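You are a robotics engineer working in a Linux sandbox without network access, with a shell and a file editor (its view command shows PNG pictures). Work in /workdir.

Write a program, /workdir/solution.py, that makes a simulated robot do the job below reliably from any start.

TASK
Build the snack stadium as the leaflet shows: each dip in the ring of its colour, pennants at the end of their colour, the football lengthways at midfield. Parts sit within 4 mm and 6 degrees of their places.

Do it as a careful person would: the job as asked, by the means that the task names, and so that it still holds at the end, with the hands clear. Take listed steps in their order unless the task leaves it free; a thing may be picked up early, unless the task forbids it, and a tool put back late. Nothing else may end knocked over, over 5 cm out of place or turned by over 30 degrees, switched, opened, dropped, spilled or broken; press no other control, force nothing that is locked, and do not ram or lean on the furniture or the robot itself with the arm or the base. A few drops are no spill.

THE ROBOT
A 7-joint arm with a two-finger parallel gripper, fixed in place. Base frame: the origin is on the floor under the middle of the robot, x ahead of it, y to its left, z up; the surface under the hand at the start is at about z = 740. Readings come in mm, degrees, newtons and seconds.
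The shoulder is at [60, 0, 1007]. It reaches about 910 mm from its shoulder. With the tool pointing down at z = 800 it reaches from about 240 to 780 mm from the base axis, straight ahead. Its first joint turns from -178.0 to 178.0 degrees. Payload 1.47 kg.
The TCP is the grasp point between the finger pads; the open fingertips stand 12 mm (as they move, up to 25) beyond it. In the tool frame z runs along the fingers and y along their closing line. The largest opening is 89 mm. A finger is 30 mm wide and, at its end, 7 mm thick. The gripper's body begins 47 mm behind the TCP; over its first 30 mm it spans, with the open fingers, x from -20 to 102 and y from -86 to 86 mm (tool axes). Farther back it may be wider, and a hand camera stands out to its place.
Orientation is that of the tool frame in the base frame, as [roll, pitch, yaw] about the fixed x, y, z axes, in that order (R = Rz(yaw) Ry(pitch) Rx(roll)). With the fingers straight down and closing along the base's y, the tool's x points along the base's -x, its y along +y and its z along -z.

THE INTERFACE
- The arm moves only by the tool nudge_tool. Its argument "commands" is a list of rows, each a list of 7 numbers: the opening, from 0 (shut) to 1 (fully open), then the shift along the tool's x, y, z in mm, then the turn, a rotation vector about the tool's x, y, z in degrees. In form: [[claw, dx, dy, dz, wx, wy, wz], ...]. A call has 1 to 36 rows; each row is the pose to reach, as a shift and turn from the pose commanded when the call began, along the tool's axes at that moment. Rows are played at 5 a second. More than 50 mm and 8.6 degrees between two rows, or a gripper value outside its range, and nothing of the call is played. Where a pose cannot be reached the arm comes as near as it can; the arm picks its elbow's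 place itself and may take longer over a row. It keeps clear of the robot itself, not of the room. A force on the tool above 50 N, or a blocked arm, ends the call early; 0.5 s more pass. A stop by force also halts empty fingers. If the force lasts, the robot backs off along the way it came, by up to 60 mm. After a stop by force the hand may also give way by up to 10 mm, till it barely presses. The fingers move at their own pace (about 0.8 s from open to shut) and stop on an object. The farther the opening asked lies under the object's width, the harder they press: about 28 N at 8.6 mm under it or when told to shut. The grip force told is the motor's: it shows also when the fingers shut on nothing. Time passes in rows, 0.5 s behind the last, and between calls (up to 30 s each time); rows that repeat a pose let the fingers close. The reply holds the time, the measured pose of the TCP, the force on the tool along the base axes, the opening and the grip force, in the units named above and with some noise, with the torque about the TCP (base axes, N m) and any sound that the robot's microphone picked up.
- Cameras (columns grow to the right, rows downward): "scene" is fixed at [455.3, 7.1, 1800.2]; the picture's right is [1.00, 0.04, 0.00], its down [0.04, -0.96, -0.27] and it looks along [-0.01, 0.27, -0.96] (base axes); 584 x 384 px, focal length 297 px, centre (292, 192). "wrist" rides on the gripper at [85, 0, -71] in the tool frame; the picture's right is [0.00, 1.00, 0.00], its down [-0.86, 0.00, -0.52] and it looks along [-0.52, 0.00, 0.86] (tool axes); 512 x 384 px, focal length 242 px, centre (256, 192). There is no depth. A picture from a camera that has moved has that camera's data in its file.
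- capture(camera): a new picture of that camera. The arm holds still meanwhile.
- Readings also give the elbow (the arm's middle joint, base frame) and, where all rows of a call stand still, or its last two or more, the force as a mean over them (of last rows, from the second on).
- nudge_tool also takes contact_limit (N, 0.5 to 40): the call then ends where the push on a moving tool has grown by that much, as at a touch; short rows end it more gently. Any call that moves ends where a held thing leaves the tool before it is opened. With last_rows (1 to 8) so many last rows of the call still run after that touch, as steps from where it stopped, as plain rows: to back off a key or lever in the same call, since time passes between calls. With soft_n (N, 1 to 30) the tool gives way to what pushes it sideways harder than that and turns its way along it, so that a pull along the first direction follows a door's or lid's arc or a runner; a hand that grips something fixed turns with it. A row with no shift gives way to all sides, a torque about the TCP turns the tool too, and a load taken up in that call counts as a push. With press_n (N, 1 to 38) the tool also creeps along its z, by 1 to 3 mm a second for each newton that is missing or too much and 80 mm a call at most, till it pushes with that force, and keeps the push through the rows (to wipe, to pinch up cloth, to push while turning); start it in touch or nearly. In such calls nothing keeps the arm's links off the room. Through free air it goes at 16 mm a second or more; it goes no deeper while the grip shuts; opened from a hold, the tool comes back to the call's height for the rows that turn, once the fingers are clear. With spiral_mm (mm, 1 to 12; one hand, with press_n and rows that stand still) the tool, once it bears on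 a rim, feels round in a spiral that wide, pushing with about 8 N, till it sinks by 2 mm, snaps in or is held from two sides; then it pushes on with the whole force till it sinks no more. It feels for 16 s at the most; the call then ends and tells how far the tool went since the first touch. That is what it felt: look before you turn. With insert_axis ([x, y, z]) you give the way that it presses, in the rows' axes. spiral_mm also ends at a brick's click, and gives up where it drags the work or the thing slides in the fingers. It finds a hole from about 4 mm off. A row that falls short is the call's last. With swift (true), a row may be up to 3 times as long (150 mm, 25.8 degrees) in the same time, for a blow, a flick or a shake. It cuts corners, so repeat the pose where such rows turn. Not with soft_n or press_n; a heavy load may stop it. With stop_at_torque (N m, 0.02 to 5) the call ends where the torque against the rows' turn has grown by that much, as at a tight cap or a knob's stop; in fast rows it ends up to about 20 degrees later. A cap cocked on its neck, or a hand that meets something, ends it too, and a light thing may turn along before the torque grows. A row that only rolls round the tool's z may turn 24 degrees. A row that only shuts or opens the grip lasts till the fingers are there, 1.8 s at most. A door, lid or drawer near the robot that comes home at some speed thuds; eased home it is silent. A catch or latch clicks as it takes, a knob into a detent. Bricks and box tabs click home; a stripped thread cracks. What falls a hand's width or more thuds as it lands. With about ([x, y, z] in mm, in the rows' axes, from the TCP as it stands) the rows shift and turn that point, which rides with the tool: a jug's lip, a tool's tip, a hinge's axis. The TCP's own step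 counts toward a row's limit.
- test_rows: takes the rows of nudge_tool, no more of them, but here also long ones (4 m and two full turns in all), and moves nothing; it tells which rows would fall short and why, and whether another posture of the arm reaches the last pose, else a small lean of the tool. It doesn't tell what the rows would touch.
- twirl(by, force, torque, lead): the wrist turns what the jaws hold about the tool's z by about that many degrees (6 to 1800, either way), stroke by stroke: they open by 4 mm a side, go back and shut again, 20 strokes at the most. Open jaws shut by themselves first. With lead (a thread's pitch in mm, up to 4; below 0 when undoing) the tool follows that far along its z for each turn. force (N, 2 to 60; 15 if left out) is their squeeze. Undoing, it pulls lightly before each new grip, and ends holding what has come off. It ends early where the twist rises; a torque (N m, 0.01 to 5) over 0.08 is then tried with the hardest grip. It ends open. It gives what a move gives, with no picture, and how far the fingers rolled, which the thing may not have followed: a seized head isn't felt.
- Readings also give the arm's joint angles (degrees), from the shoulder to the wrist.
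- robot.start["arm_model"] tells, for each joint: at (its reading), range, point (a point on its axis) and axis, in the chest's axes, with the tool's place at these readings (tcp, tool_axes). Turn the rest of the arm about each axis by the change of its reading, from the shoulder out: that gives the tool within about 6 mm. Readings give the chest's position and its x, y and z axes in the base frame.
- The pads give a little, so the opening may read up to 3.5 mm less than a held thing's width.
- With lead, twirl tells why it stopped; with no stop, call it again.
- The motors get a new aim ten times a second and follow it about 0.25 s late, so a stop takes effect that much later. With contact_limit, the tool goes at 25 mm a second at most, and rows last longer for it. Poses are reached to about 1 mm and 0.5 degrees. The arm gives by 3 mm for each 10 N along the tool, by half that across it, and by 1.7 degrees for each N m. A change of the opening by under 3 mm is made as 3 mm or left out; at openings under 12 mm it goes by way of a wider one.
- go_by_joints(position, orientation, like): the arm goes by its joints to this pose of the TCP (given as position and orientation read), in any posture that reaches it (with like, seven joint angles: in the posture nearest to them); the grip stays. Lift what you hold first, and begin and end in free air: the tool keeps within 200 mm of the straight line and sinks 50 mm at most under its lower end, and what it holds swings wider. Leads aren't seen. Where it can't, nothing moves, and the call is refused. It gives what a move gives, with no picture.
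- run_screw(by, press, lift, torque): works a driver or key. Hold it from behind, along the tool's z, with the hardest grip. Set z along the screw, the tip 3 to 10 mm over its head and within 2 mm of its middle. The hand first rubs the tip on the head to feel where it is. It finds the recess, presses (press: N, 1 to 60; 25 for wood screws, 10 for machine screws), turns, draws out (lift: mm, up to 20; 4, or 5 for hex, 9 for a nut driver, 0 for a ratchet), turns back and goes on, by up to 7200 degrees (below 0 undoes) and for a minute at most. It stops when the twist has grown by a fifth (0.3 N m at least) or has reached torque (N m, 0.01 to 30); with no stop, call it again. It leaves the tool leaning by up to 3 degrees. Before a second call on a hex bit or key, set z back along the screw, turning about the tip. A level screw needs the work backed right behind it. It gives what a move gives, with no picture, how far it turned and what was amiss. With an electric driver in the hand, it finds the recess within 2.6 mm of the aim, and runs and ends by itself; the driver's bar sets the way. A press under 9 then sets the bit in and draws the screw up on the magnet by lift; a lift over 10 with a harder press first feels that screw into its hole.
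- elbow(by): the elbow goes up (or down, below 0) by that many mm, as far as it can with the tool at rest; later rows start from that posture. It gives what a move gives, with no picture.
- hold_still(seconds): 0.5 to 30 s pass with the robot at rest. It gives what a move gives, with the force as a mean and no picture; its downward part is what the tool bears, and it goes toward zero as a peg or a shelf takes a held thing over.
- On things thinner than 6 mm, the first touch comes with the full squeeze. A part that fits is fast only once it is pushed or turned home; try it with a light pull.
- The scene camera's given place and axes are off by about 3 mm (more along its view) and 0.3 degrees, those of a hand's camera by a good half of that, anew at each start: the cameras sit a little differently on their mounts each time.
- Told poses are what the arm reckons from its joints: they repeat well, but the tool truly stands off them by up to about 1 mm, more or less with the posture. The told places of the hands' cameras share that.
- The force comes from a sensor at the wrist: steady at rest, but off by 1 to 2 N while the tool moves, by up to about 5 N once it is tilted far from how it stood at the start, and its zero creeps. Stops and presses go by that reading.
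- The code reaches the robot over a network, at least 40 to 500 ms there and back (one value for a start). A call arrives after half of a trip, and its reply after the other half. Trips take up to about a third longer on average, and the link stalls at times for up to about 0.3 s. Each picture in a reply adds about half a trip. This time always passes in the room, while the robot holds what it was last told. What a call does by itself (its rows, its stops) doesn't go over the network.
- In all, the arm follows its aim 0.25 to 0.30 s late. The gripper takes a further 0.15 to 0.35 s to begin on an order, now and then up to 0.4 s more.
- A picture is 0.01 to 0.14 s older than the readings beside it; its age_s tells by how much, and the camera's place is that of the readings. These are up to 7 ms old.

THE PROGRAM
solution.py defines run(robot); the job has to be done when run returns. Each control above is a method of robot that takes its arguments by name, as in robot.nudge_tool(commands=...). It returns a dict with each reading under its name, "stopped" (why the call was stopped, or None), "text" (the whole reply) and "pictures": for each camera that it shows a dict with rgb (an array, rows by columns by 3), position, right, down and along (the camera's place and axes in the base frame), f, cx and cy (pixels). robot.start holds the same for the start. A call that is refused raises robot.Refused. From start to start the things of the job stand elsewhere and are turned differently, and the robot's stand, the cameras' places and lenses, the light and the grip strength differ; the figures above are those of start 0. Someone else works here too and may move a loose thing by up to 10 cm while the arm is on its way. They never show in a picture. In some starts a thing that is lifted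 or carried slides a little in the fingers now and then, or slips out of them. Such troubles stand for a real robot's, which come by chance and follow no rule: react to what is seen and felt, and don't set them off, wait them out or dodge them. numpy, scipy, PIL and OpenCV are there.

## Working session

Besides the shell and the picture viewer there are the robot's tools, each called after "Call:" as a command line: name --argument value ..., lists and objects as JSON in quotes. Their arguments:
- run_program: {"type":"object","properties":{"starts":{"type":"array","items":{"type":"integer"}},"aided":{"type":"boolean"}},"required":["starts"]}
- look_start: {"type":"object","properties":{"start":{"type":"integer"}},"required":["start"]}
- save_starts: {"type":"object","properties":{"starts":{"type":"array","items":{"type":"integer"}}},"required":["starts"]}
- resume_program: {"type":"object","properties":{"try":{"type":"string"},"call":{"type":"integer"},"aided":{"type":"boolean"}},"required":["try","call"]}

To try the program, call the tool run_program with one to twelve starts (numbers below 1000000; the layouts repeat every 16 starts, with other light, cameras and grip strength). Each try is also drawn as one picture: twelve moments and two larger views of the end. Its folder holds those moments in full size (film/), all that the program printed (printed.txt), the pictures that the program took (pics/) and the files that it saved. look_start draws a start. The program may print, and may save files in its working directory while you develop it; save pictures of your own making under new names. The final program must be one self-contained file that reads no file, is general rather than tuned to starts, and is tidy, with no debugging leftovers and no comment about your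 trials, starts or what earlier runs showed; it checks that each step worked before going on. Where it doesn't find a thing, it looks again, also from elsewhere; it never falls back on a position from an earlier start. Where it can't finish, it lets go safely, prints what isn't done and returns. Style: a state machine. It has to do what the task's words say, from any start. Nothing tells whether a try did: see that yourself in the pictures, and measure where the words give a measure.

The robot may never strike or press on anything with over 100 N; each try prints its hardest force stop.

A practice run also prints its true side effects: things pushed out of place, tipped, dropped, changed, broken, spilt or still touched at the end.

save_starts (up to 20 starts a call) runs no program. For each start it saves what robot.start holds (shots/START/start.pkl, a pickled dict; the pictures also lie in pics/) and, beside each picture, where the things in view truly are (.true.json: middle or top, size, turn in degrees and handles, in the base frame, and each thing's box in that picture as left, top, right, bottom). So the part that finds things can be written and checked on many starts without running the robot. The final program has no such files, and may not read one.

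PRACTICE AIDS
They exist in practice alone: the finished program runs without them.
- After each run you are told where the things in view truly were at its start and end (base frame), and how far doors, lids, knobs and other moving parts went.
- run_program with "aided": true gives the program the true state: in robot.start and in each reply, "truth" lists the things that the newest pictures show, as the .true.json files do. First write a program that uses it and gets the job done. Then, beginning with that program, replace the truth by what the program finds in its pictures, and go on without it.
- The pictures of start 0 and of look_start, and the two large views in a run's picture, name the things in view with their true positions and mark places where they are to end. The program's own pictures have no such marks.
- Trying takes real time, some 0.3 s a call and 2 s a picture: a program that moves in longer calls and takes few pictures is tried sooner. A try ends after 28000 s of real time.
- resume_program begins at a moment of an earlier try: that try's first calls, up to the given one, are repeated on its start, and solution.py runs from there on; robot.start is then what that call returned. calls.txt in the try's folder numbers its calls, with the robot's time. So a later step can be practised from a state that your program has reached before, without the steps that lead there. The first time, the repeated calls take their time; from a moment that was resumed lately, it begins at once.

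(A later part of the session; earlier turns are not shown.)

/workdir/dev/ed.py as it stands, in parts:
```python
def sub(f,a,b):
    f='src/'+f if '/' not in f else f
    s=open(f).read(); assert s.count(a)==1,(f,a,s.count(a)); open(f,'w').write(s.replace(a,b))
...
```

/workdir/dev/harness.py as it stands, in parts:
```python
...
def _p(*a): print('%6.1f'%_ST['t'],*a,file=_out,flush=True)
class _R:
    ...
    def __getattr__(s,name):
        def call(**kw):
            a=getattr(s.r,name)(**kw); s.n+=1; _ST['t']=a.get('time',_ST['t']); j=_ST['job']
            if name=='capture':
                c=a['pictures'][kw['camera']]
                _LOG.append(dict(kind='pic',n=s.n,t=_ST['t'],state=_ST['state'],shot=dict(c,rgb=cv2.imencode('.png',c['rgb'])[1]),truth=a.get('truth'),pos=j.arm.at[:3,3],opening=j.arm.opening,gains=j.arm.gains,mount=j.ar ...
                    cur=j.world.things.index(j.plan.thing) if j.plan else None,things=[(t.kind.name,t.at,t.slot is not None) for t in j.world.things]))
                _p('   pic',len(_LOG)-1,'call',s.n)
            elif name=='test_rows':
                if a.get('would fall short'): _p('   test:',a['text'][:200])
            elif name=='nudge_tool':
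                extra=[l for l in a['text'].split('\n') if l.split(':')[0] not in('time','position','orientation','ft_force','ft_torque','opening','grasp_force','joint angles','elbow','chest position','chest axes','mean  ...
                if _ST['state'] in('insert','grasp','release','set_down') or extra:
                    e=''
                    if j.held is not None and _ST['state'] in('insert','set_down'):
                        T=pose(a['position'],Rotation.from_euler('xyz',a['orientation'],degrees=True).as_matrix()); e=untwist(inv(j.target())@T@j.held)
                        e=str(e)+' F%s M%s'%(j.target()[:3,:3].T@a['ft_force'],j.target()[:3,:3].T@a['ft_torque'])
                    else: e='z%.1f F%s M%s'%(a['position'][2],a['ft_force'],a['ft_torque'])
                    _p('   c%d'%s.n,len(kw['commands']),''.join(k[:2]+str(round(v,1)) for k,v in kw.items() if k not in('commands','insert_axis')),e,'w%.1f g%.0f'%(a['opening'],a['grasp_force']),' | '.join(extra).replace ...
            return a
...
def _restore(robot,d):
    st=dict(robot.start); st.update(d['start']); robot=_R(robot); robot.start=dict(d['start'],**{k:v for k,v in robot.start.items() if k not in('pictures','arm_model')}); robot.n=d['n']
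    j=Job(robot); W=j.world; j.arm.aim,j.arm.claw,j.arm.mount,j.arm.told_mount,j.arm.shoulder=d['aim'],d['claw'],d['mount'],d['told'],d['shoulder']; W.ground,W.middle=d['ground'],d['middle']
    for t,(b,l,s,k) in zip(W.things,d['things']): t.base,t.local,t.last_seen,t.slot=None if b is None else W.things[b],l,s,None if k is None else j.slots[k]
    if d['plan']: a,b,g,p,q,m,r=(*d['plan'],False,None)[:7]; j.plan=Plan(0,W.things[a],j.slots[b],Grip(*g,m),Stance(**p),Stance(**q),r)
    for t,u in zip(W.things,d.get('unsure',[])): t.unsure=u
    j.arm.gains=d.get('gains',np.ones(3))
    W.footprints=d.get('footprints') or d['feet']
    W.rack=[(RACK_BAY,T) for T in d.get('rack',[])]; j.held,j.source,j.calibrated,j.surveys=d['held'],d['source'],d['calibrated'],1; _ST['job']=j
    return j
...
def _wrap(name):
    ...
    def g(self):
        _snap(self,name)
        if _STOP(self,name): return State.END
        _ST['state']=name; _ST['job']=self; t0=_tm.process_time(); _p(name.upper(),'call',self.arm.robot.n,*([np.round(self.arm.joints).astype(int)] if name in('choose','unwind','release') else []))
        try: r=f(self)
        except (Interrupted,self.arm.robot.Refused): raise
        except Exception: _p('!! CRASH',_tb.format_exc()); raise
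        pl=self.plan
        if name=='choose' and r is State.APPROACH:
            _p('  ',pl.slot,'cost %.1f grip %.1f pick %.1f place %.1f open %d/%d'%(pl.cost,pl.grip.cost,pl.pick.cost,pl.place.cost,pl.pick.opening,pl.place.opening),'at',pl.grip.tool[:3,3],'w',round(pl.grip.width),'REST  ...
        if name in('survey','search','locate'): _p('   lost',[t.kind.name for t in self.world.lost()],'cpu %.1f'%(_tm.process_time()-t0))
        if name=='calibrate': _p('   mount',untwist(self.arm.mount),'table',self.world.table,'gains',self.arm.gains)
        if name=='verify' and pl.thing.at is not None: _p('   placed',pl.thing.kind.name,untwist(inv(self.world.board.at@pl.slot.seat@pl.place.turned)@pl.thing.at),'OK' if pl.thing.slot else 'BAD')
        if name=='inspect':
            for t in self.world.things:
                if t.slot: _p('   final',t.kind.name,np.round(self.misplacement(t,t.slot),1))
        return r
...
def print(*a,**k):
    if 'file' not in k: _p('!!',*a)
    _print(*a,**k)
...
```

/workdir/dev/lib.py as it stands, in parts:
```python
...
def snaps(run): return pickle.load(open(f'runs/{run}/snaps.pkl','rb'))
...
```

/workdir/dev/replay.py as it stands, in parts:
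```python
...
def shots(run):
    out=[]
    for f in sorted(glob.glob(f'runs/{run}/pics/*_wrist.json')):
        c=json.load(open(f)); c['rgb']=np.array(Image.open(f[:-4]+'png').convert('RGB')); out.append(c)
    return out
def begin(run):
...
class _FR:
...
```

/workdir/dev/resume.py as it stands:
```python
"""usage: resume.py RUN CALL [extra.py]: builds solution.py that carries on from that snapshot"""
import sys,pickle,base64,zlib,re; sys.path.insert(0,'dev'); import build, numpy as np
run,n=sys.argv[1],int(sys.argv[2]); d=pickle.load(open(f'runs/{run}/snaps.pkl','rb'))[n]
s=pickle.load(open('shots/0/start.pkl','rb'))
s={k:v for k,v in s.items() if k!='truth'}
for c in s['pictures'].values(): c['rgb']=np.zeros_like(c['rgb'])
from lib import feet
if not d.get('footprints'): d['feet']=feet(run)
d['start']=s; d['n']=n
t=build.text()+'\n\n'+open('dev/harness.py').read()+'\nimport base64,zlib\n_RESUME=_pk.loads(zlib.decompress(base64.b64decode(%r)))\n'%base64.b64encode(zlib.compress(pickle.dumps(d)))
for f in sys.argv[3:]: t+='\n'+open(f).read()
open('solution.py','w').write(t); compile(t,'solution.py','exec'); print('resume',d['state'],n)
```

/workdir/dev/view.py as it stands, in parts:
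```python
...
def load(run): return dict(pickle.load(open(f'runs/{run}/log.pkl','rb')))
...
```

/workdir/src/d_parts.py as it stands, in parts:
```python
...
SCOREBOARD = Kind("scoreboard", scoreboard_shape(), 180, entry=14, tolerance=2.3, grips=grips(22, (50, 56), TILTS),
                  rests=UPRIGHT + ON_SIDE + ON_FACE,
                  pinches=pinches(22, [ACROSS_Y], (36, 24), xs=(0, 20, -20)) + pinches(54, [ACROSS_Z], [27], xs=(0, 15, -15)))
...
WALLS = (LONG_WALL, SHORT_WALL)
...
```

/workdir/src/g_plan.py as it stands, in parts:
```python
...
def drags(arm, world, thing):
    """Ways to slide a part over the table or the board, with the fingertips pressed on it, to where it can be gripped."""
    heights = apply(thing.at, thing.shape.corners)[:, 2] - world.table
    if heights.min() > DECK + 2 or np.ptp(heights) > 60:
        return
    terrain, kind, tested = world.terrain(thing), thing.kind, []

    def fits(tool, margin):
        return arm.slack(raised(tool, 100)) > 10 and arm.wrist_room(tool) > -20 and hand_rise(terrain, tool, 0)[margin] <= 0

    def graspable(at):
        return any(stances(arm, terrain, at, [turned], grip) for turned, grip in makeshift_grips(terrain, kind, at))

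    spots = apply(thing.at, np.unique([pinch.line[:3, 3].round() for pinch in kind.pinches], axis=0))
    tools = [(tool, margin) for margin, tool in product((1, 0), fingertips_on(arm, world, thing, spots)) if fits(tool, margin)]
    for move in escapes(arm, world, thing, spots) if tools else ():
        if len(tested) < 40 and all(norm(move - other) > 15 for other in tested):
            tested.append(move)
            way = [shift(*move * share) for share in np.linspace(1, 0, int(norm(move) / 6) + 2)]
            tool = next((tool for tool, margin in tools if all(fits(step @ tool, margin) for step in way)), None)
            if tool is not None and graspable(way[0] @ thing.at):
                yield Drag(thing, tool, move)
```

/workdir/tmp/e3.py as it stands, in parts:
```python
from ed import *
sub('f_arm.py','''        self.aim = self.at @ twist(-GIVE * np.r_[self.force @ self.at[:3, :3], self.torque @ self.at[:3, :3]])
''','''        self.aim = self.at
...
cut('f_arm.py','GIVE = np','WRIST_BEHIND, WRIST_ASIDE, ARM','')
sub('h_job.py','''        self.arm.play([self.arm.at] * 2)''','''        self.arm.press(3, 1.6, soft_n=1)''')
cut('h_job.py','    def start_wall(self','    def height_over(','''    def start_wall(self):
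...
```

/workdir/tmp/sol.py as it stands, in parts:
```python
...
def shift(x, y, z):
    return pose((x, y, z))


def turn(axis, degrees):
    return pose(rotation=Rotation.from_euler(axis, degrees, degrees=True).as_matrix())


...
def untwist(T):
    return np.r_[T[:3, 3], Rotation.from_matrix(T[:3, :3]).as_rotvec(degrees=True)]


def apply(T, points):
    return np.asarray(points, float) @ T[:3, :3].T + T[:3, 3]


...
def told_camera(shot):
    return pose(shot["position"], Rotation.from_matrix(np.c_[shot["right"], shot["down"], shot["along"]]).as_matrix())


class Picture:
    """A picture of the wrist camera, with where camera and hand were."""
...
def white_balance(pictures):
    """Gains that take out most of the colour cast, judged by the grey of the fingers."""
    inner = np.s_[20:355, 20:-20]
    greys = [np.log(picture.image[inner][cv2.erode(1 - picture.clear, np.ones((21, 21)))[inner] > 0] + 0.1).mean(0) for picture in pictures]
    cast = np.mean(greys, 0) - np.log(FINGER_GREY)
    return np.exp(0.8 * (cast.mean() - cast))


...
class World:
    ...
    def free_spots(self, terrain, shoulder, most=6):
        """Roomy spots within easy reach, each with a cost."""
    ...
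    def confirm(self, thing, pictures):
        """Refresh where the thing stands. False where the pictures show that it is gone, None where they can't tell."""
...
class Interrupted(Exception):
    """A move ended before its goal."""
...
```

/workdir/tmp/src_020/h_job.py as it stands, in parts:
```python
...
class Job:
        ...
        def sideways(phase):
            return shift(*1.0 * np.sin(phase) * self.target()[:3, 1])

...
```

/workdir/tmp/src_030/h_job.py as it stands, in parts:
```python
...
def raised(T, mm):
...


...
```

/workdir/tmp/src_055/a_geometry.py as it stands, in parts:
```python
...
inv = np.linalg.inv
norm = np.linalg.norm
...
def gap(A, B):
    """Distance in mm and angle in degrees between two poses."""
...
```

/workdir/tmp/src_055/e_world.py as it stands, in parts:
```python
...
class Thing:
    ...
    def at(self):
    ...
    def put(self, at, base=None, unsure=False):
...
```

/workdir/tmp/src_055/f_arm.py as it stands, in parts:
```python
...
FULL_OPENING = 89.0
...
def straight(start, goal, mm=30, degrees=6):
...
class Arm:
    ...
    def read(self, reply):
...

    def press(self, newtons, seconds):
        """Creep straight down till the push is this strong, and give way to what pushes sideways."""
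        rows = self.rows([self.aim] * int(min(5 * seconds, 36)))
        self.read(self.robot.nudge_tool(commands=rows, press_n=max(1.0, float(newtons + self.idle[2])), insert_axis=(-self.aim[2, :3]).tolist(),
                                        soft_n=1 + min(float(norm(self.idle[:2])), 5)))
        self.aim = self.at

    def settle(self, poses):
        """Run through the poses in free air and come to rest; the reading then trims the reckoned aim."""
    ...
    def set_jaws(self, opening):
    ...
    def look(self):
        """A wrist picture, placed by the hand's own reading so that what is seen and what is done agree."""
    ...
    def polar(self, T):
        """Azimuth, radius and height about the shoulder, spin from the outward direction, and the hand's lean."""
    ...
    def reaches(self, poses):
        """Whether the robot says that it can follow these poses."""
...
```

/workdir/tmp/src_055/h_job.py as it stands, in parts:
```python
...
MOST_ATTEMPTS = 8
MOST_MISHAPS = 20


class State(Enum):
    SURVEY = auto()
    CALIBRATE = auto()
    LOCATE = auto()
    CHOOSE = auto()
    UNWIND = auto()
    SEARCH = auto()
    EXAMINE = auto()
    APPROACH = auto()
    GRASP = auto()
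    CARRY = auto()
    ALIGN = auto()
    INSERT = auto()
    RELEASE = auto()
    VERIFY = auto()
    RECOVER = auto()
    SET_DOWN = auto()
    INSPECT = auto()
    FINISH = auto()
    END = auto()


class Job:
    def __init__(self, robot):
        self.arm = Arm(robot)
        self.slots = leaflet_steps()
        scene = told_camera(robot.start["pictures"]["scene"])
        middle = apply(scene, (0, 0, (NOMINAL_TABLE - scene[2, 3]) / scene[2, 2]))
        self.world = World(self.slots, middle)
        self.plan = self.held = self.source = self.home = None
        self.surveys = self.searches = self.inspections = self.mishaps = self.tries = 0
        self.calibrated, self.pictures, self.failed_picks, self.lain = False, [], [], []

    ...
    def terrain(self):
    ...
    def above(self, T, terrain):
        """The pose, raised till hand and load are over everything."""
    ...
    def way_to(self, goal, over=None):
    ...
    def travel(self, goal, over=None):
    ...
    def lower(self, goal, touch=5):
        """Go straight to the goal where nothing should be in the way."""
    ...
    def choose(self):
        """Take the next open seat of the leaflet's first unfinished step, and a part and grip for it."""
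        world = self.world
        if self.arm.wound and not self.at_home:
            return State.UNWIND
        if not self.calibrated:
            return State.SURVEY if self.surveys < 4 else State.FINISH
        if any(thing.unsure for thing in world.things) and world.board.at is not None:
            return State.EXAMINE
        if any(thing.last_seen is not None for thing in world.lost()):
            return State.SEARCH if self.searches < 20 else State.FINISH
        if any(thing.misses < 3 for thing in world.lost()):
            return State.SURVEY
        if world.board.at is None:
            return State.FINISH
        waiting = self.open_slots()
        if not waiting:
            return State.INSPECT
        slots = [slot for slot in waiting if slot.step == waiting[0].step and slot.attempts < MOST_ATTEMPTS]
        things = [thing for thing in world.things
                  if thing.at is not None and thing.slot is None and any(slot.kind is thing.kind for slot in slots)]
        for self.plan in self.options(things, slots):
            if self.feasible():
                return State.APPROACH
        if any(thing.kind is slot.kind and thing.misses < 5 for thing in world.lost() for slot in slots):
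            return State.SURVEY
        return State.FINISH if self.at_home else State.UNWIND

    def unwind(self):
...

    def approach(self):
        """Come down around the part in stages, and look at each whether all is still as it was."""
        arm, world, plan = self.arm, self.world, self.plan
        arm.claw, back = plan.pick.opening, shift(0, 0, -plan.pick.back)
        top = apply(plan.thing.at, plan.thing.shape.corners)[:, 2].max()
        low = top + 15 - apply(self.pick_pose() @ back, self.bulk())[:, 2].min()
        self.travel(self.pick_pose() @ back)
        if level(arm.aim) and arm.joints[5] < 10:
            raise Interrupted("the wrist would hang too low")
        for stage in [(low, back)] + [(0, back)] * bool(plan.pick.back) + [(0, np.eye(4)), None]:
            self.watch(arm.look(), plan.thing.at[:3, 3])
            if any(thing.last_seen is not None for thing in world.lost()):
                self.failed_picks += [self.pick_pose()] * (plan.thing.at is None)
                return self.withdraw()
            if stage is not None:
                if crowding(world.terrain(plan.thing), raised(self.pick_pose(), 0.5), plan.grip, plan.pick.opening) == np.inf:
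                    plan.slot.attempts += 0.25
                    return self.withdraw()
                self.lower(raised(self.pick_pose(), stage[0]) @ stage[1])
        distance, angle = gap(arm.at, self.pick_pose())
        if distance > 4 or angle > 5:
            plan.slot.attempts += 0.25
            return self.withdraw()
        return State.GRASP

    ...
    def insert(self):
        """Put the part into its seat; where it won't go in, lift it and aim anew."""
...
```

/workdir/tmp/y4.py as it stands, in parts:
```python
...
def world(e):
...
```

```bash
cd /workdir && PYTHONPATH=dev python - <<'E'
from ed import *
sub('g_plan.py','np.ptp(heights) > 60','np.ptp(heights) > 45')
sub('g_plan.py','"""Ways to slide a part over the table','"""Ways to slide a low part over the table')
sub('f_arm.py','''    def press(self, newtons, seconds):
        """Creep straight down till the push is this strong, and give way to what pushes sideways."""
        rows = self.rows([self.aim] * int(min(5 * seconds, 36)))
        self.read(self.robot.nudge_tool(commands=rows, press_n=max(1.0, float(newtons + self.idle[2])), insert_axis=(-self.aim[2, :3]).tolist(),
                                        soft_n=1 + min(float(norm(self.idle[:2])), 5)))
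        self.aim = self.at
''','''    def bear_down(self, poses, newtons, **limits):
        """Run through the poses, and meanwhile creep straight down till the push is this strong."""
        self.read(self.robot.nudge_tool(commands=self.rows(poses), press_n=max(1.0, float(newtons + self.idle[2])),
                                        insert_axis=(-self.aim[2, :3]).tolist(), **limits))
        self.aim = self.at

    def press(self, newtons, seconds):
        """Push straight down, and give way to what pushes sideways."""
        self.bear_down([self.aim] * int(min(5 * seconds, 36)), newtons, soft_n=1 + min(float(norm(self.idle[:2])), 5))

    def wipe(self, move, newtons):
        """Push straight down, and go along by this move. Returns how far the tool went."""
        start, shares = self.at, np.r_[np.linspace(0, 1, int(norm(move) / 8) + 3)[1:], 1, 1]
        self.bear_down([shift(*share * move) @ self.aim for share in shares], newtons, contact_limit=20)
        return (self.at - start)[:3, 3] * (1, 1, 0)
''')
sub('h_job.py','''MOST_MISHAPS = 20
''','''MOST_MISHAPS = 20
MOST_DRAGS, DRAG_PUSH = 6, 6.0
''')
sub('h_job.py','''    EXAMINE = auto()
''','''    EXAMINE = auto()
    FREE = auto()
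''')
sub('h_job.py','self.plan = self.held = self.source = self.home = None','self.plan = self.drag = self.held = self.source = self.home = None')
sub('h_job.py','self.surveys = self.searches = self.inspections = self.mishaps = self.tries = 0','self.surveys = self.searches = self.inspections = self.mishaps = self.tries = self.dragged = 0')
sub('h_job.py','''        return State.FINISH if self.at_home else State.UNWIND
''','''        if not self.at_home:
            return State.UNWIND
        for self.drag in chain(*(drags(self.arm, world, thing) for thing in things if self.dragged < MOST_DRAGS)):
            if self.arm.reaches(self.way_to(self.drag.tool) + [self.drag.tool, shift(*self.drag.move) @ self.drag.tool]):
                return State.FREE
        return State.FINISH
''')
sub('h_job.py','''    def approach(self):
''','''    def free(self):
        """Slide a part that no grip gets at into the open; where it has come to lie remains to be examined."""
        arm, thing, tool = self.arm, self.drag.thing, self.drag.tool
        self.dragged += 1
        self.travel(tool)
        before, present = thing.at, self.world.confirm(thing, [arm.look()]) is not False
        if present and gap(before, thing.at)[0] < 4:
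            arm.set_jaws(0)
            self.lower(raised(tool, 8))
            arm.press(DRAG_PUSH, 1.5)
            thing.put(shift(*arm.wipe(self.drag.move, DRAG_PUSH)) @ thing.at)
            arm.settle(straight(arm.aim, self.above(arm.aim, self.terrain()), 15))
        thing.unsure = True
        return State.CHOOSE

    def approach(self):
''')
E
cat > tmp/mk77.py <<'E'
import sys; sys.path.insert(0,'dev')
from replay import *
import replay
run='055_start77'; W,a,b=begin(run); S=shots(run); mount=inv(told_camera(S[1]))@a[0].camera
st=pickle.load(open('shots/0/start.pkl','rb')); arm=Job(replay._FR(st)).arm; told=arm.told_mount
gains=white_balance([Picture(c,told_camera(c),told_camera(c)@inv(told),89,np.ones(3)) for c in S[1:12]])
d=pickle.load(open('tmp/w77.pkl','rb')); o=snaps('048_start45'); o=o[max(o)]; print(o['shoulder'],arm.shoulder,untwist(inv(o['told'])@told))
B=d['things'][0][1]
things=[(None,at,at,None) if k is None else (0,inv(B)@at,at,k) for n,at,k in d['things']]
snap=dict(state='choose',aim=None,claw=89.,gains=gains,mount=mount,told=told,shoulder=arm.shoulder,ground=d['ground'],middle=d['middle'],things=things,plan=None,unsure=[False]*len(things),footprints=d['feet'],held=None,source=None,calibrated=True,rack=d['rack'])
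print([k for _,_,k in d['things']])
pickle.dump({429:snap},open(f'runs/{run}/snaps.pkl','wb'))
E
python tmp/mk77.py
python - <<'E'
s=open('dev/harness.py').read()
s=s.replace("    j.arm.gains=d.get('gains',np.ones(3))\n","    j.arm.gains=d.get('gains',np.ones(3))\n    if j.arm.aim is None: j.arm.aim=j.arm.at\n")
s=s.replace("if _ST['state'] in('insert','grasp','release','set_down') or extra:","if _ST['state'] in('insert','grasp','release','set_down','free') or extra:")
s=s.replace("        if name in('survey','search','locate'):","        if name=='choose' and r is State.FREE: _p('   drag',self.drag.thing.kind.name,self.drag.thing.centre,self.drag.move,self.arm.polar(self.drag.tool).round(),'cpu %.1f'%(_tm.process_time()-t0))\n        if name in('survey','search','locate'):")
s=s.replace("else: e='z%.1f F%s M%s'%(a['position'][2],","else: e='p%s F%s M%s'%(a['position'],")
open('dev/harness.py','w').write(s)
E
cat > tmp/v_drag.py <<'E'
_options=Job.options
def _o(self,things,slots): return _options(self,things,slots) if self.dragged else iter(())
Job.options=_o
_STOP=lambda j,name: name=='choose' and j.world.things[5].slot is not None and j.world.things[6].slot is not None or _ST['t']>1700
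E
python dev/resume.py 055_start77 429 tmp/v_drag.py
```

```text
055_start77 gains [0.96 0.98 1.07]
[  60.1    0.1 1007. ] [  60.1    0.  1007.1] [-0.7   0.76  0.11 -0.16  0.18 -0.02]
[None, None, None, 11, 12, None, None, 4, 5, None, None, None, None, None, 7, 8, 9, 10, 6, 0, 1, 2, 3]
resume choose 429
```

```bash
cd /workdir && python - <<'E'
s=open('dev/harness.py').read()
s=s.replace("    if j.arm.aim is None: j.arm.aim=j.arm.at\n","    if j.arm.aim is None: j.arm.aim=j.arm.at; j.arm.told_mount=inv(j.arm.at)@told_camera(robot.r.start['pictures']['wrist'])\n")
open('dev/harness.py','w').write(s)
E
python dev/resume.py 055_start77 429 tmp/v_drag.py
```

```text
resume choose 429
```

Call:
resume_program --try "055_start77" --call 429

```text
start 77: the program ran to its end; ended at 1404 s after 173 calls; force stops 0; side effects: none; picture: runs/056_start77/film.png
truly, at the start (base frame, mm): stadium field middle [349.0, 329.0, 761.0], turned -45.0 degrees; corner tower middle [80.0, 386.0, 778.0], turned -46.0 degrees; corner tower middle [156.0, 450.0, 778.0], turned -45.0 degrees; corner tower middle [463.0, 477.0, 778.0], turned -152.0 degrees; corner tower middle [241.0, 523.0, 778.0], turned 101.0 degrees; long stadium wall middle [156.0, 547.0, 777.0], turned 42.0 degrees; long stadium wall middle [130.0, 576.0, 777.0], turned 42.0 degrees; short stadium wall middle [103.0, 606.0, 777.0], turned 42.0 degrees; short stadium wall middle [76.0, 636.0, 777.0], turned 42.0 degrees; salsa dip middle [503.0, 157.0, 758.0], turned -37.0 degrees; guacamole dip middle [430.0, 104.0, 758.0], turned -36.0 degrees; queso dip middle [539.0, 62.0, 758.0], turned -29.0 degrees; sour cream dip middle [481.0, -45.0, 758.0], turned -116.0 degrees; goal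 post middle [614.0, 336.0, 792.0], turned 66.0 degrees; goal post middle [674.0, 265.0, 792.0], turned -157.0 degrees; scoreboard middle [586.0, 107.0, 767.0], turned -46.0 degrees
truly, at the end (base frame, mm): stadium field middle [349.0, 329.0, 761.0], turned -45.0 degrees; corner tower middle [165.0, 359.0, 789.0], turned -45.0 degrees; corner tower middle [376.0, 145.0, 789.0], turned -44.0 degrees; corner tower middle [532.0, 300.0, 789.0], turned -137.0 degrees; corner tower middle [322.0, 513.0, 789.0], turned 42.0 degrees; long stadium wall middle [270.0, 252.0, 781.0], turned 134.0 degrees; long stadium wall middle [427.0, 406.0, 781.0], turned 135.0 degrees; short stadium wall middle [453.0, 223.0, 781.0], turned 45.0 degrees; short stadium wall middle [243.0, 436.0, 781.0], turned 45.0 degrees; salsa dip middle [359.0, 426.0, 770.0], turned 30.0 degrees; guacamole dip middle [446.0, 338.0, 770.0], turned 31.0 degrees; queso dip middle [254.0, 322.0, 770.0], turned 31.0 degrees; sour cream dip middle [340.0, 233.0, 770.0], turned -66.0 degrees; goal post middle [428.0, 249.0, 804.0], turned 135.0 degrees; goal post middle [270.0, 410.0, 804.0], turned 134.0 degrees; scoreboard middle [586.0, 107.0, 767.0], turned -46.0 degrees
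Interrupted in CARRY: the arm fell short
Interrupted in CARRY: the arm fell short
Interrupted in CARRY: the arm fell short
Not done: the scoreboard at (0, 110) on the board
Not done: the blue pennant at (-150, 110) on the board
Not done: the orange pennant at (150, 110) on the board
Not done: the orange pennant at (150, -110) on the board
Not done: the blue pennant at (-150, -110) on the board
```

```bash
cd /workdir; cut -c1-230 runs/056_start77/debug.txt | grep -v "^ *[0-9.]* *pic\|   fit" | head -120
```

```text
   0.0 CHOOSE call 429 [ 76  17 -12  99  10  64  88]
   0.0 UNWIND call 429 [ 76  17 -12  99  10  64  88]
 957.5 CHOOSE call 431 [ 68 -15  -1 114   0  81   0]
 957.5    drag short wall [231.47 533.87 743.35] [-167.44 -148.8     0.  ] [ 72. 561. 771.   0.  -0.   0.] cpu 3.6
 957.5 FREE call 432
 965.2    c433 15  p[231.6, 535.1, 880.4] F[0.4, 0.7, 0.9] M[-0.1, 0.05, -0.03] w89.0 g0 
 968.3    c435 4  p[231.6, 535.1, 880.5] F[0.5, 0.5, 0.9] M[-0.08, 0.06, -0.02] w0.0 g23 
 973.2    c436 13 co5 p[231.6, 534.1, 778.8] F[0.5, 0.7, 1.0] M[-0.11, 0.08, -0.02] w0.0 g22 
 974.8    c437 4  p[231.6, 534.2, 779.1] F[0.6, 0.8, 1.0] M[-0.12, 0.09, -0.03] w0.0 g23 
 977.0    c438 7 pr7.0so2.0 p[231.9, 534.7, 770.6] F[-0.3, -0.8, 7.3] M[-0.07, 0.06, -0.02] w0.0 g22 
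 987.2    c439 32 pr7.0co20 p[65.3, 387.2, 770.5] F[1.0, 2.7, 6.1] M[-0.12, 0.05, -0.02] w0.0 g22 
 991.2    c440 16  p[64.1, 384.6, 889.8] F[0.5, 1.0, 0.9] M[-0.15, 0.07, -0.02] w0.0 g23 
 991.2 CHOOSE call 440 [ 79 -10  10 141   3  49  15]
 991.2 EXAMINE call 440
 999.3    test: would fall short: row 11, 12, 13, 14, 15, 16, 17, 18, 19 (row 11: the arm would meet the robot's body; short by 8.0 mm and 3.0 degrees; no clear posture reaches the last pose from here; it does with t
 999.3    test: would fall short: row 12, 13, 14, 15, 16, 17 (row 12: the arm would meet the robot's body; short by 6.0 mm and 3.0 degrees; no clear posture reaches the last pose from here; it does with the tool turn
1020.7      hunt short wall 25 pics 5 [ 62.8 383.1 743.5] u[ 0.67 -0.74  0.03] marks [ 2.75 -3.16] cpu 7 []
1020.7 CHOOSE call 458 [112 -16 -12 137 -10  59 -84]
1020.7    the short wall at (150, 0) on the board cost 28.3 grip 3.9 pick 0.2 place 1.1 open 78/78 at [ 7.8  23.04 29.  ] w 58 REST [392. 172. 831.] u[-0.16 -0.99 -0.  ] back 0 0 pick [ 89. 389. 767. -46.  -2. -15.] place [ 23. 36
1020.7 APPROACH call 459
1051.8 GRASP call 467
1054.2    c468 4  p[69.2, 388.7, 766.4] F[0.7, 0.8, 0.5] M[-0.14, 0.12, -0.04] w62.7 g0 
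1055.8    c469 8 co2.5 p[68.6, 389.0, 764.9] F[1.0, 0.4, 1.3] M[-0.12, 0.15, -0.01] w62.7 g0 stopped in row 4: TOUCH
1057.2    c470 3  p[68.8, 389.2, 765.8] F[0.9, 0.7, 0.5] M[-0.11, 0.14, -0.02] w62.7 g0 
1059.2    c471 4  p[68.7, 389.2, 766.0] F[0.9, 0.5, 0.9] M[-0.16, 0.14, -0.03] w57.9 g28 
1061.3    c472 5 co5 p[68.4, 388.6, 796.9] F[0.8, 0.9, 0.0] M[-0.14, 0.12, -0.05] w57.9 g28 
1061.3 CARRY call 472
1070.8 SET_DOWN call 474
1070.8      held s0.89 n148 [-0.13 -0.41  0.41  0.02  0.25  0.03] SLID [ 0.21 -0.55 -0.45  0.66 -0.1   0.68]
1072.9    c476 4 co4 [-0.38 34.84  0.03  0.1   0.19 -0.25] F[ 0.61  0.2  -0.61] M[-0.1  -0.05 -0.12] w57.9 g28 
1072.9      held s0.88 n147 [-0.05 -0.01  0.03  0.    0.02  0.02] 
1075.8    c478 7 co4 [-0.48  9.79 -0.76  0.    0.17 -0.25] F[ 0.71  0.1  -0.62] M[-0.08 -0.05 -0.12] w57.9 g28 
1078.0    c479 8 co2.5 [-0.51 -0.89 -0.54  0.    0.17 -0.35] F[ 0.38  1.1  -0.77] M[-0.12 -0.06 -0.12] w57.9 g28 stopped in row 7: TOUCH
1080.1    c480 4  p[394.6, 142.8, 853.5] F[0.7, 0.5, 0.4] M[-0.08, 0.12, -0.05] w78.1 g0 
1082.3    c481 7  p[394.7, 142.1, 882.6] F[0.7, 0.5, 0.3] M[-0.08, 0.11, -0.06] w78.1 g0 
1082.3 CHOOSE call 481 [ 45 -22 -19 155 -27  36  55]
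1082.3 EXAMINE call 481
1112.4      hunt short wall 25 pics 5 [385.8 143.9 830.7] u[-0.16 -0.99 -0.  ] marks [ 2.16 -2.36] cpu 7 []
1112.4 CHOOSE call 497 [100 -42 -48 128 -34  86 -59]
1112.4    the short wall at (-150, 0) on the board cost 22.3 grip 8.3 pick 12.1 place 1.9 open 26/20 at [47.07 -0.   60.88] w 6  back 32 0 pick [ 16. 382. 831.  -0.  90.   0.] place [ 65. 517. 813. -20.  -0.  25.] cpu 5.6
1112.4 APPROACH call 498
1150.4 GRASP call 509
1153.0    c510 4  p[427.9, 104.1, 830.3] F[0.5, 0.7, 3.6] M[-0.54, -0.17, 0.06] w6.1 g27 
1155.2    c511 5 co5 p[428.2, 104.0, 860.1] F[0.6, 0.8, 3.2] M[-0.55, -0.16, 0.07] w6.1 g27 
1155.2 CARRY call 511
1161.0    c512 35  p[323.3, 422.5, 963.1] F[-0.2, 0.7, 1.9] M[-0.07, -0.19, 0.02] w6.1 g27 out of reach, approached as far as the arm can: row 25 (row 25: joint 1 at its end (1 is at the shoulder); short by 17.0 mm and 4.0 degrees
1161.0 !! Interrupted in CARRY: the arm fell short
1161.0 RECOVER call 512
1164.0 CARRY call 514
1165.3    c515 10  p[324.0, 423.4, 963.3] F[-0.4, 0.6, 2.1] M[-0.07, -0.23, 0.01] w6.1 g27 out of reach, approached as far as the arm can: row 2 (row 2: joint 1 at its end (1 is at the shoulder); short by 10.0 mm and 2.0 degrees)
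1165.3 !! Interrupted in CARRY: the arm fell short
1165.3 RECOVER call 515
1168.3 CARRY call 517
1169.6    c518 10  p[323.8, 423.3, 963.9] F[-0.3, 0.4, 2.1] M[-0.03, -0.22, 0.0] w6.1 g27 out of reach, approached as far as the arm can: row 2 (row 2: joint 1 at its end (1 is at the shoulder); short by 10.0 mm and 2.0 degrees)
1169.6 !! Interrupted in CARRY: the arm fell short
1169.6 RECOVER call 518
1172.6 CARRY call 520
1178.9 SET_DOWN call 521
1178.9      held s0.81 n113 [-0.28 -0.34 -0.54  0.04 -0.01 -0.28] 
1182.4    c523 9 co4 [-0.42 35.15 -0.65 -0.15 -0.15  0.11] F[ 0.48  3.19 -0.81] M[-0.51  0.07  0.24] w6.1 g27 
1182.4      held s0.61 n111 [-0.34 -0.   -0.39 -0.01 -0.02  0.07] 
1185.3    c525 7 co4 [-0.44 10.05 -0.29 -0.15 -0.15  0.11] F[ 0.25  3.29 -0.97] M[-0.51  0.07  0.26] w6.1 g27 
1187.6    c526 8 co2.5 [ 0.36 -0.49 -0.16 -0.1  -0.15 -0.02] F[ 0.19  3.79 -0.76] M[-0.48  0.03  0.19] w6.1 g27 stopped in row 8: TOUCH
1189.8    c527 4  p[428.1, 104.1, 829.7] F[0.3, 0.8, 3.5] M[-0.51, -0.13, 0.03] w25.9 g0 
1195.4    c528 24  p[436.5, 72.8, 987.7] F[0.5, 0.9, 3.4] M[-0.51, -0.15, 0.06] w25.9 g0 
1195.4 CHOOSE call 528 [ 87 -91 -92 124  -2  74  -1]
1195.4 UNWIND call 528 [ 87 -91 -92 124  -2  74  -1]
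1203.7 CHOOSE call 530 [ 11 -15   0 114   0  81   0]
1203.7 EXAMINE call 530
1236.6      hunt short wall 25 pics 5 [385.9 143.5 830.9] u[-0.17 -0.99 -0.  ] marks [ 2.15 -2.34] cpu 6 []
1236.6 CHOOSE call 546 [ -6 -26  15 130  12  76  81]
1236.6    the short wall at (150, 0) on the board cost 22.3 grip 8.3 pick 12.2 place 1.9 open 26/20 at [47.07 -0.   60.88] w 6  back 32 0 pick [ 16. 381. 831.  -0.  90.  -0.] place [ 31. 499. 813.  14.  -0.  25.] cpu 4.9
1236.6 APPROACH call 547
1272.5 GRASP call 558
1275.2    c559 4  p[427.2, 104.5, 830.5] F[0.2, 0.7, 3.3] M[-0.48, -0.12, 0.01] w6.1 g26 
1277.3    c560 5 co5 p[427.2, 103.8, 860.4] F[0.3, 0.8, 2.8] M[-0.49, -0.13, 0.04] w6.1 g27 
1277.3 CARRY call 560
1284.0 ALIGN call 561
1284.0      held s0.90 n118 [ 0.02 -0.43 -0.5  -0.07 -0.11 -0.1 ] 
1287.3      held s0.86 n118 [-0.   -0.43 -0.48 -0.06 -0.11 -0.11] 
1287.3 INSERT call 565
1290.0    c566 7  [-1.51  0.45 97.52  0.23  3.96 -0.26] F[-0.14  0.28  2.1 ] M[-0.04 -0.21 -0.02] w6.1 g27 
1296.5    c567 28 co7 [-2.26  0.41 75.9   0.22  4.16 -0.16] F[-0.28  0.14  2.  ] M[-0.05 -0.22 -0.02] w6.1 g27 
1303.5    c568 31 co7 [ 0.79 -0.05 69.05  0.05  0.16  0.23] F[-0.28  0.28  1.7 ] M[-0.04 -0.14 -0.02] w6.1 g27 
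1310.1    c569 29 co7 [-0.12 -0.14 60.77  0.05  0.06  0.33] F[-0.07  0.5   1.6 ] M[-0.08 -0.15  0.  ] w6.1 g27 
1316.7    c570 29 pr10.1so1.3 [ 0.16 -0.45  7.37 -0.04  0.06  0.37] F[-0.21  0.35  1.8 ] M[-0.1  -0.18  0.  ] w6.1 g27 
1319.5    c571 10 pr14.1so1.3 [ 0.04 -0.44 -0.35  0.32  0.16  0.3 ] F[-0.54  1.   13.7 ] M[-0.1  -0.13  0.  ] w6.1 g28 
1321.9    c572 8 pr5.1so1.3 [-1.03  0.3  -0.08  0.14  0.36  0.19] F[-0.69 -0.57  5.6 ] M[-0.17 -0.35 -0.03] w6.1 g27 
1321.9 RELEASE call 572 [ 76  54 -59  90  34  86 -36]
1323.9    c573 4  p[487.3, 255.8, 812.0] F[-0.7, 0.2, 2.3] M[0.07, -0.2, 0.01] w19.8 g0 
1326.7    c574 10  p[486.9, 255.8, 868.6] F[-0.6, 0.2, 2.2] M[0.06, -0.16, 0.0] w19.8 g0 
1326.7 VERIFY call 574
1326.7    placed short wall [ 0.04  0.98  0.   -0.02  0.02 -0.12] OK
1326.7 CHOOSE call 575 [ 76  49 -61  88  30  91 -34]
1326.7 UNWIND call 575 [ 76  49 -61  88  30  91 -34]
1334.7 CHOOSE call 577 [ 31 -15   0 114   0  81   0]
1334.7    the short wall at (-150, 0) on the board cost 6.6 grip 1.3 pick 0.2 place 5.1 open 26/26 at [11.89 -0.   57.59] w 6  back 0 0 pick [ 88. 644. 806. -46.  -0. -15.] place [ 67. 484. 810. -22.  -0. -15.] cpu 1.5
1334.7 APPROACH call 578
1352.6 GRASP call 586
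1355.3    c587 4  p[85.0, 644.5, 805.0] F[0.1, 0.9, 0.7] M[-0.2, 0.0, -0.09] w6.1 g27 
1357.4    c588 5 co5 p[85.4, 644.7, 835.2] F[-0.1, 1.3, 0.3] M[-0.23, 0.01, -0.08] w6.1 g27 
1357.4 CARRY call 588
1363.0 ALIGN call 589
1363.0      held s0.92 n85 [-0.04 -0.5   0.29  0.01 -0.05 -0.11] 
1366.3      held s0.91 n85 [-0.05 -0.51  0.26  0.01 -0.04 -0.1 ] 
1366.3 INSERT call 593
1368.8    c594 6  [-1.6  -0.36 98.01  0.1   4.14 -0.04] F[0.56 0.99 0.3 ] M[-0.15  0.12 -0.06] w6.1 g27 
1375.3    c595 28 co7 [-2.41  0.18 75.41  0.2   4.14 -0.12] F[0.71 0.85 0.6 ] M[-0.14  0.14 -0.08] w6.1 g27 
1382.3    c596 31 co7 [ 1.13  0.23 68.93 -0.2   0.04  0.08] F[0.78 0.5  0.3 ] M[-0.12  0.18 -0.08] w6.1 g27 
1388.9    c597 29 co7 [-0.21 -0.23 61.32  0.09 -0.06  0.26] F[0.92 0.92 0.3 ] M[-0.17  0.18 -0.09] w6.1 g27 
1395.5    c598 29 pr8.3so2.1 [ 0.53  0.2  -1.34  0.19 -0.36 -0.01] F[1.37 0.78 7.49] M[-0.16  0.49 -0.06] w6.1 g27 
1397.9    c599 8 pr3.3so2.1 [-0.64 -0.35  0.24  0.09  0.54  0.16] F[2.34 1.21 3.89] M[-0.13 -0.11 -0.06] w6.1 g27 
1397.9 RELEASE call 599 [ 49  12  17 136 -26  20  44]
1400.5    c600 4  p[252.2, 444.7, 809.8] F[-0.2, 1.1, 0.8] M[-0.2, 0.03, -0.08] w25.9 g0 
1403.3    c601 10  p[251.8, 444.3, 867.3] F[-0.3, 1.1, 0.7] M[-0.21, -0.01, -0.09] w25.9 g0 
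1403.3 VERIFY call 601
1403.3    placed short wall [-0.57  0.   -0.09  0.    0.    0.22] OK
1403.3 !! Not done: the scoreboard at (0, 110) on the board
1403.3 !! Not done: the blue pennant at (-150, 110) on the board
1403.3 !! Not done: the orange pennant at (150, 110) on the board
```

```bash
cd /workdir && cat > tmp/v_drag2.py <<'E'
_options=Job.options; _D={'drop':[],'force':set()}
def _o(self,things,slots): return iter(()) if any(t in _D['force'] and t.tumbled for t in things) else _options(self,things,slots)
Job.options=_o
_f=Job.free
def _free(self): _D['force'].discard(self.drag.thing); self.dragged=0; return _f(self)
Job.free=_free
_c0=Job.carry
def _carry(self):
    arm,plan=self.arm,self.plan; k=plan.thing.kind
    if k not in WALLS and plan.thing not in _D['drop'] and len(_D['drop'])<4:
        _D['drop'].append(plan.thing); _D['force'].add(plan.thing); _ST['state']='carry'
        ter=self.terrain(); spot=self.world.free_spots(ter,arm.shoulder)[len(_D['drop'])%3][1]; at=arm.aim@self.held
        goal=shift(*(spot-at[:2,3]),0)@arm.aim; self.travel(goal)
        g=arm.aim@turn('x',28 if k is SCOREBOARD else 15); low=apply(g@self.held,k.shape.corners)[:,2].min(); arm.settle(straight(arm.aim,raised(g,self.world.table+12-low)))
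        _p('!! SCRIPTED DROP',k.name,spot); arm.set_jaws(FULL_OPENING)
        raise Interrupted('scripted')
    return _c0(self)
Job.carry=_carry
_STOP=lambda j,name: _ST['t']>3000
E
python dev/resume.py 055_start77 429 tmp/v_drag2.py
```

```text
resume choose 429
```

Call:
resume_program --try "055_start77" --call 429

```text
start 77: the program ran to its end; ended at 2511 s after 654 calls; force stops 0; side effects: none; picture: runs/057_start77/film.png
truly, at the start (base frame, mm): stadium field middle [349.0, 329.0, 761.0], turned -45.0 degrees; corner tower middle [80.0, 386.0, 778.0], turned -46.0 degrees; corner tower middle [156.0, 450.0, 778.0], turned -45.0 degrees; corner tower middle [463.0, 477.0, 778.0], turned -152.0 degrees; corner tower middle [241.0, 523.0, 778.0], turned 101.0 degrees; long stadium wall middle [156.0, 547.0, 777.0], turned 42.0 degrees; long stadium wall middle [130.0, 576.0, 777.0], turned 42.0 degrees; short stadium wall middle [103.0, 606.0, 777.0], turned 42.0 degrees; short stadium wall middle [76.0, 636.0, 777.0], turned 42.0 degrees; salsa dip middle [503.0, 157.0, 758.0], turned -37.0 degrees; guacamole dip middle [430.0, 104.0, 758.0], turned -36.0 degrees; queso dip middle [539.0, 62.0, 758.0], turned -29.0 degrees; sour cream dip middle [481.0, -45.0, 758.0], turned -116.0 degrees; goal post middle [614.0, 336.0, 792.0], turned 66.0 degrees; goal post middle [674.0, 265.0, 792.0], turned -157.0 degrees; scoreboard middle [586.0, 107.0, 767.0], turned -46.0 degrees
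truly, at the end (base frame, mm): stadium field middle [349.0, 329.0, 761.0], turned -45.0 degrees; corner tower middle [166.0, 359.0, 789.0], turned -47.0 degrees; corner tower middle [376.0, 145.0, 789.0], turned -43.0 degrees; corner tower middle [533.0, 300.0, 789.0], turned -135.0 degrees; corner tower middle [322.0, 513.0, 789.0], turned 44.0 degrees; long stadium wall middle [270.0, 252.0, 781.0], turned 134.0 degrees; long stadium wall middle [428.0, 406.0, 781.0], turned 135.0 degrees; short stadium wall middle [454.0, 222.0, 781.0], turned 44.0 degrees; short stadium wall middle [244.0, 436.0, 781.0], turned 45.0 degrees; salsa dip middle [359.0, 426.0, 770.0], turned 30.0 degrees; guacamole dip middle [446.0, 338.0, 770.0], turned 31.0 degrees; queso dip middle [254.0, 322.0, 770.0], turned 31.0 degrees; sour cream dip middle [340.0, 234.0, 770.0], turned -66.0 degrees; goal post middle [428.0, 249.0, 804.0], turned 135.0 degrees; goal post middle [270.0, 410.0, 804.0], turned 134.0 degrees; scoreboard middle [427.0, 407.0, 823.0], turned -45.0 degrees
Interrupted in GRASP: stopped in row 5: the held thing left the tool; the commanded pose is now the measured one
Interrupted in CARRY: scripted
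Interrupted in CARRY: stopped in row 16: the held thing left the tool; the commanded pose is now the measured one
Interrupted in CARRY: scripted
Interrupted in CARRY: scripted
The snack stadium is built.
```

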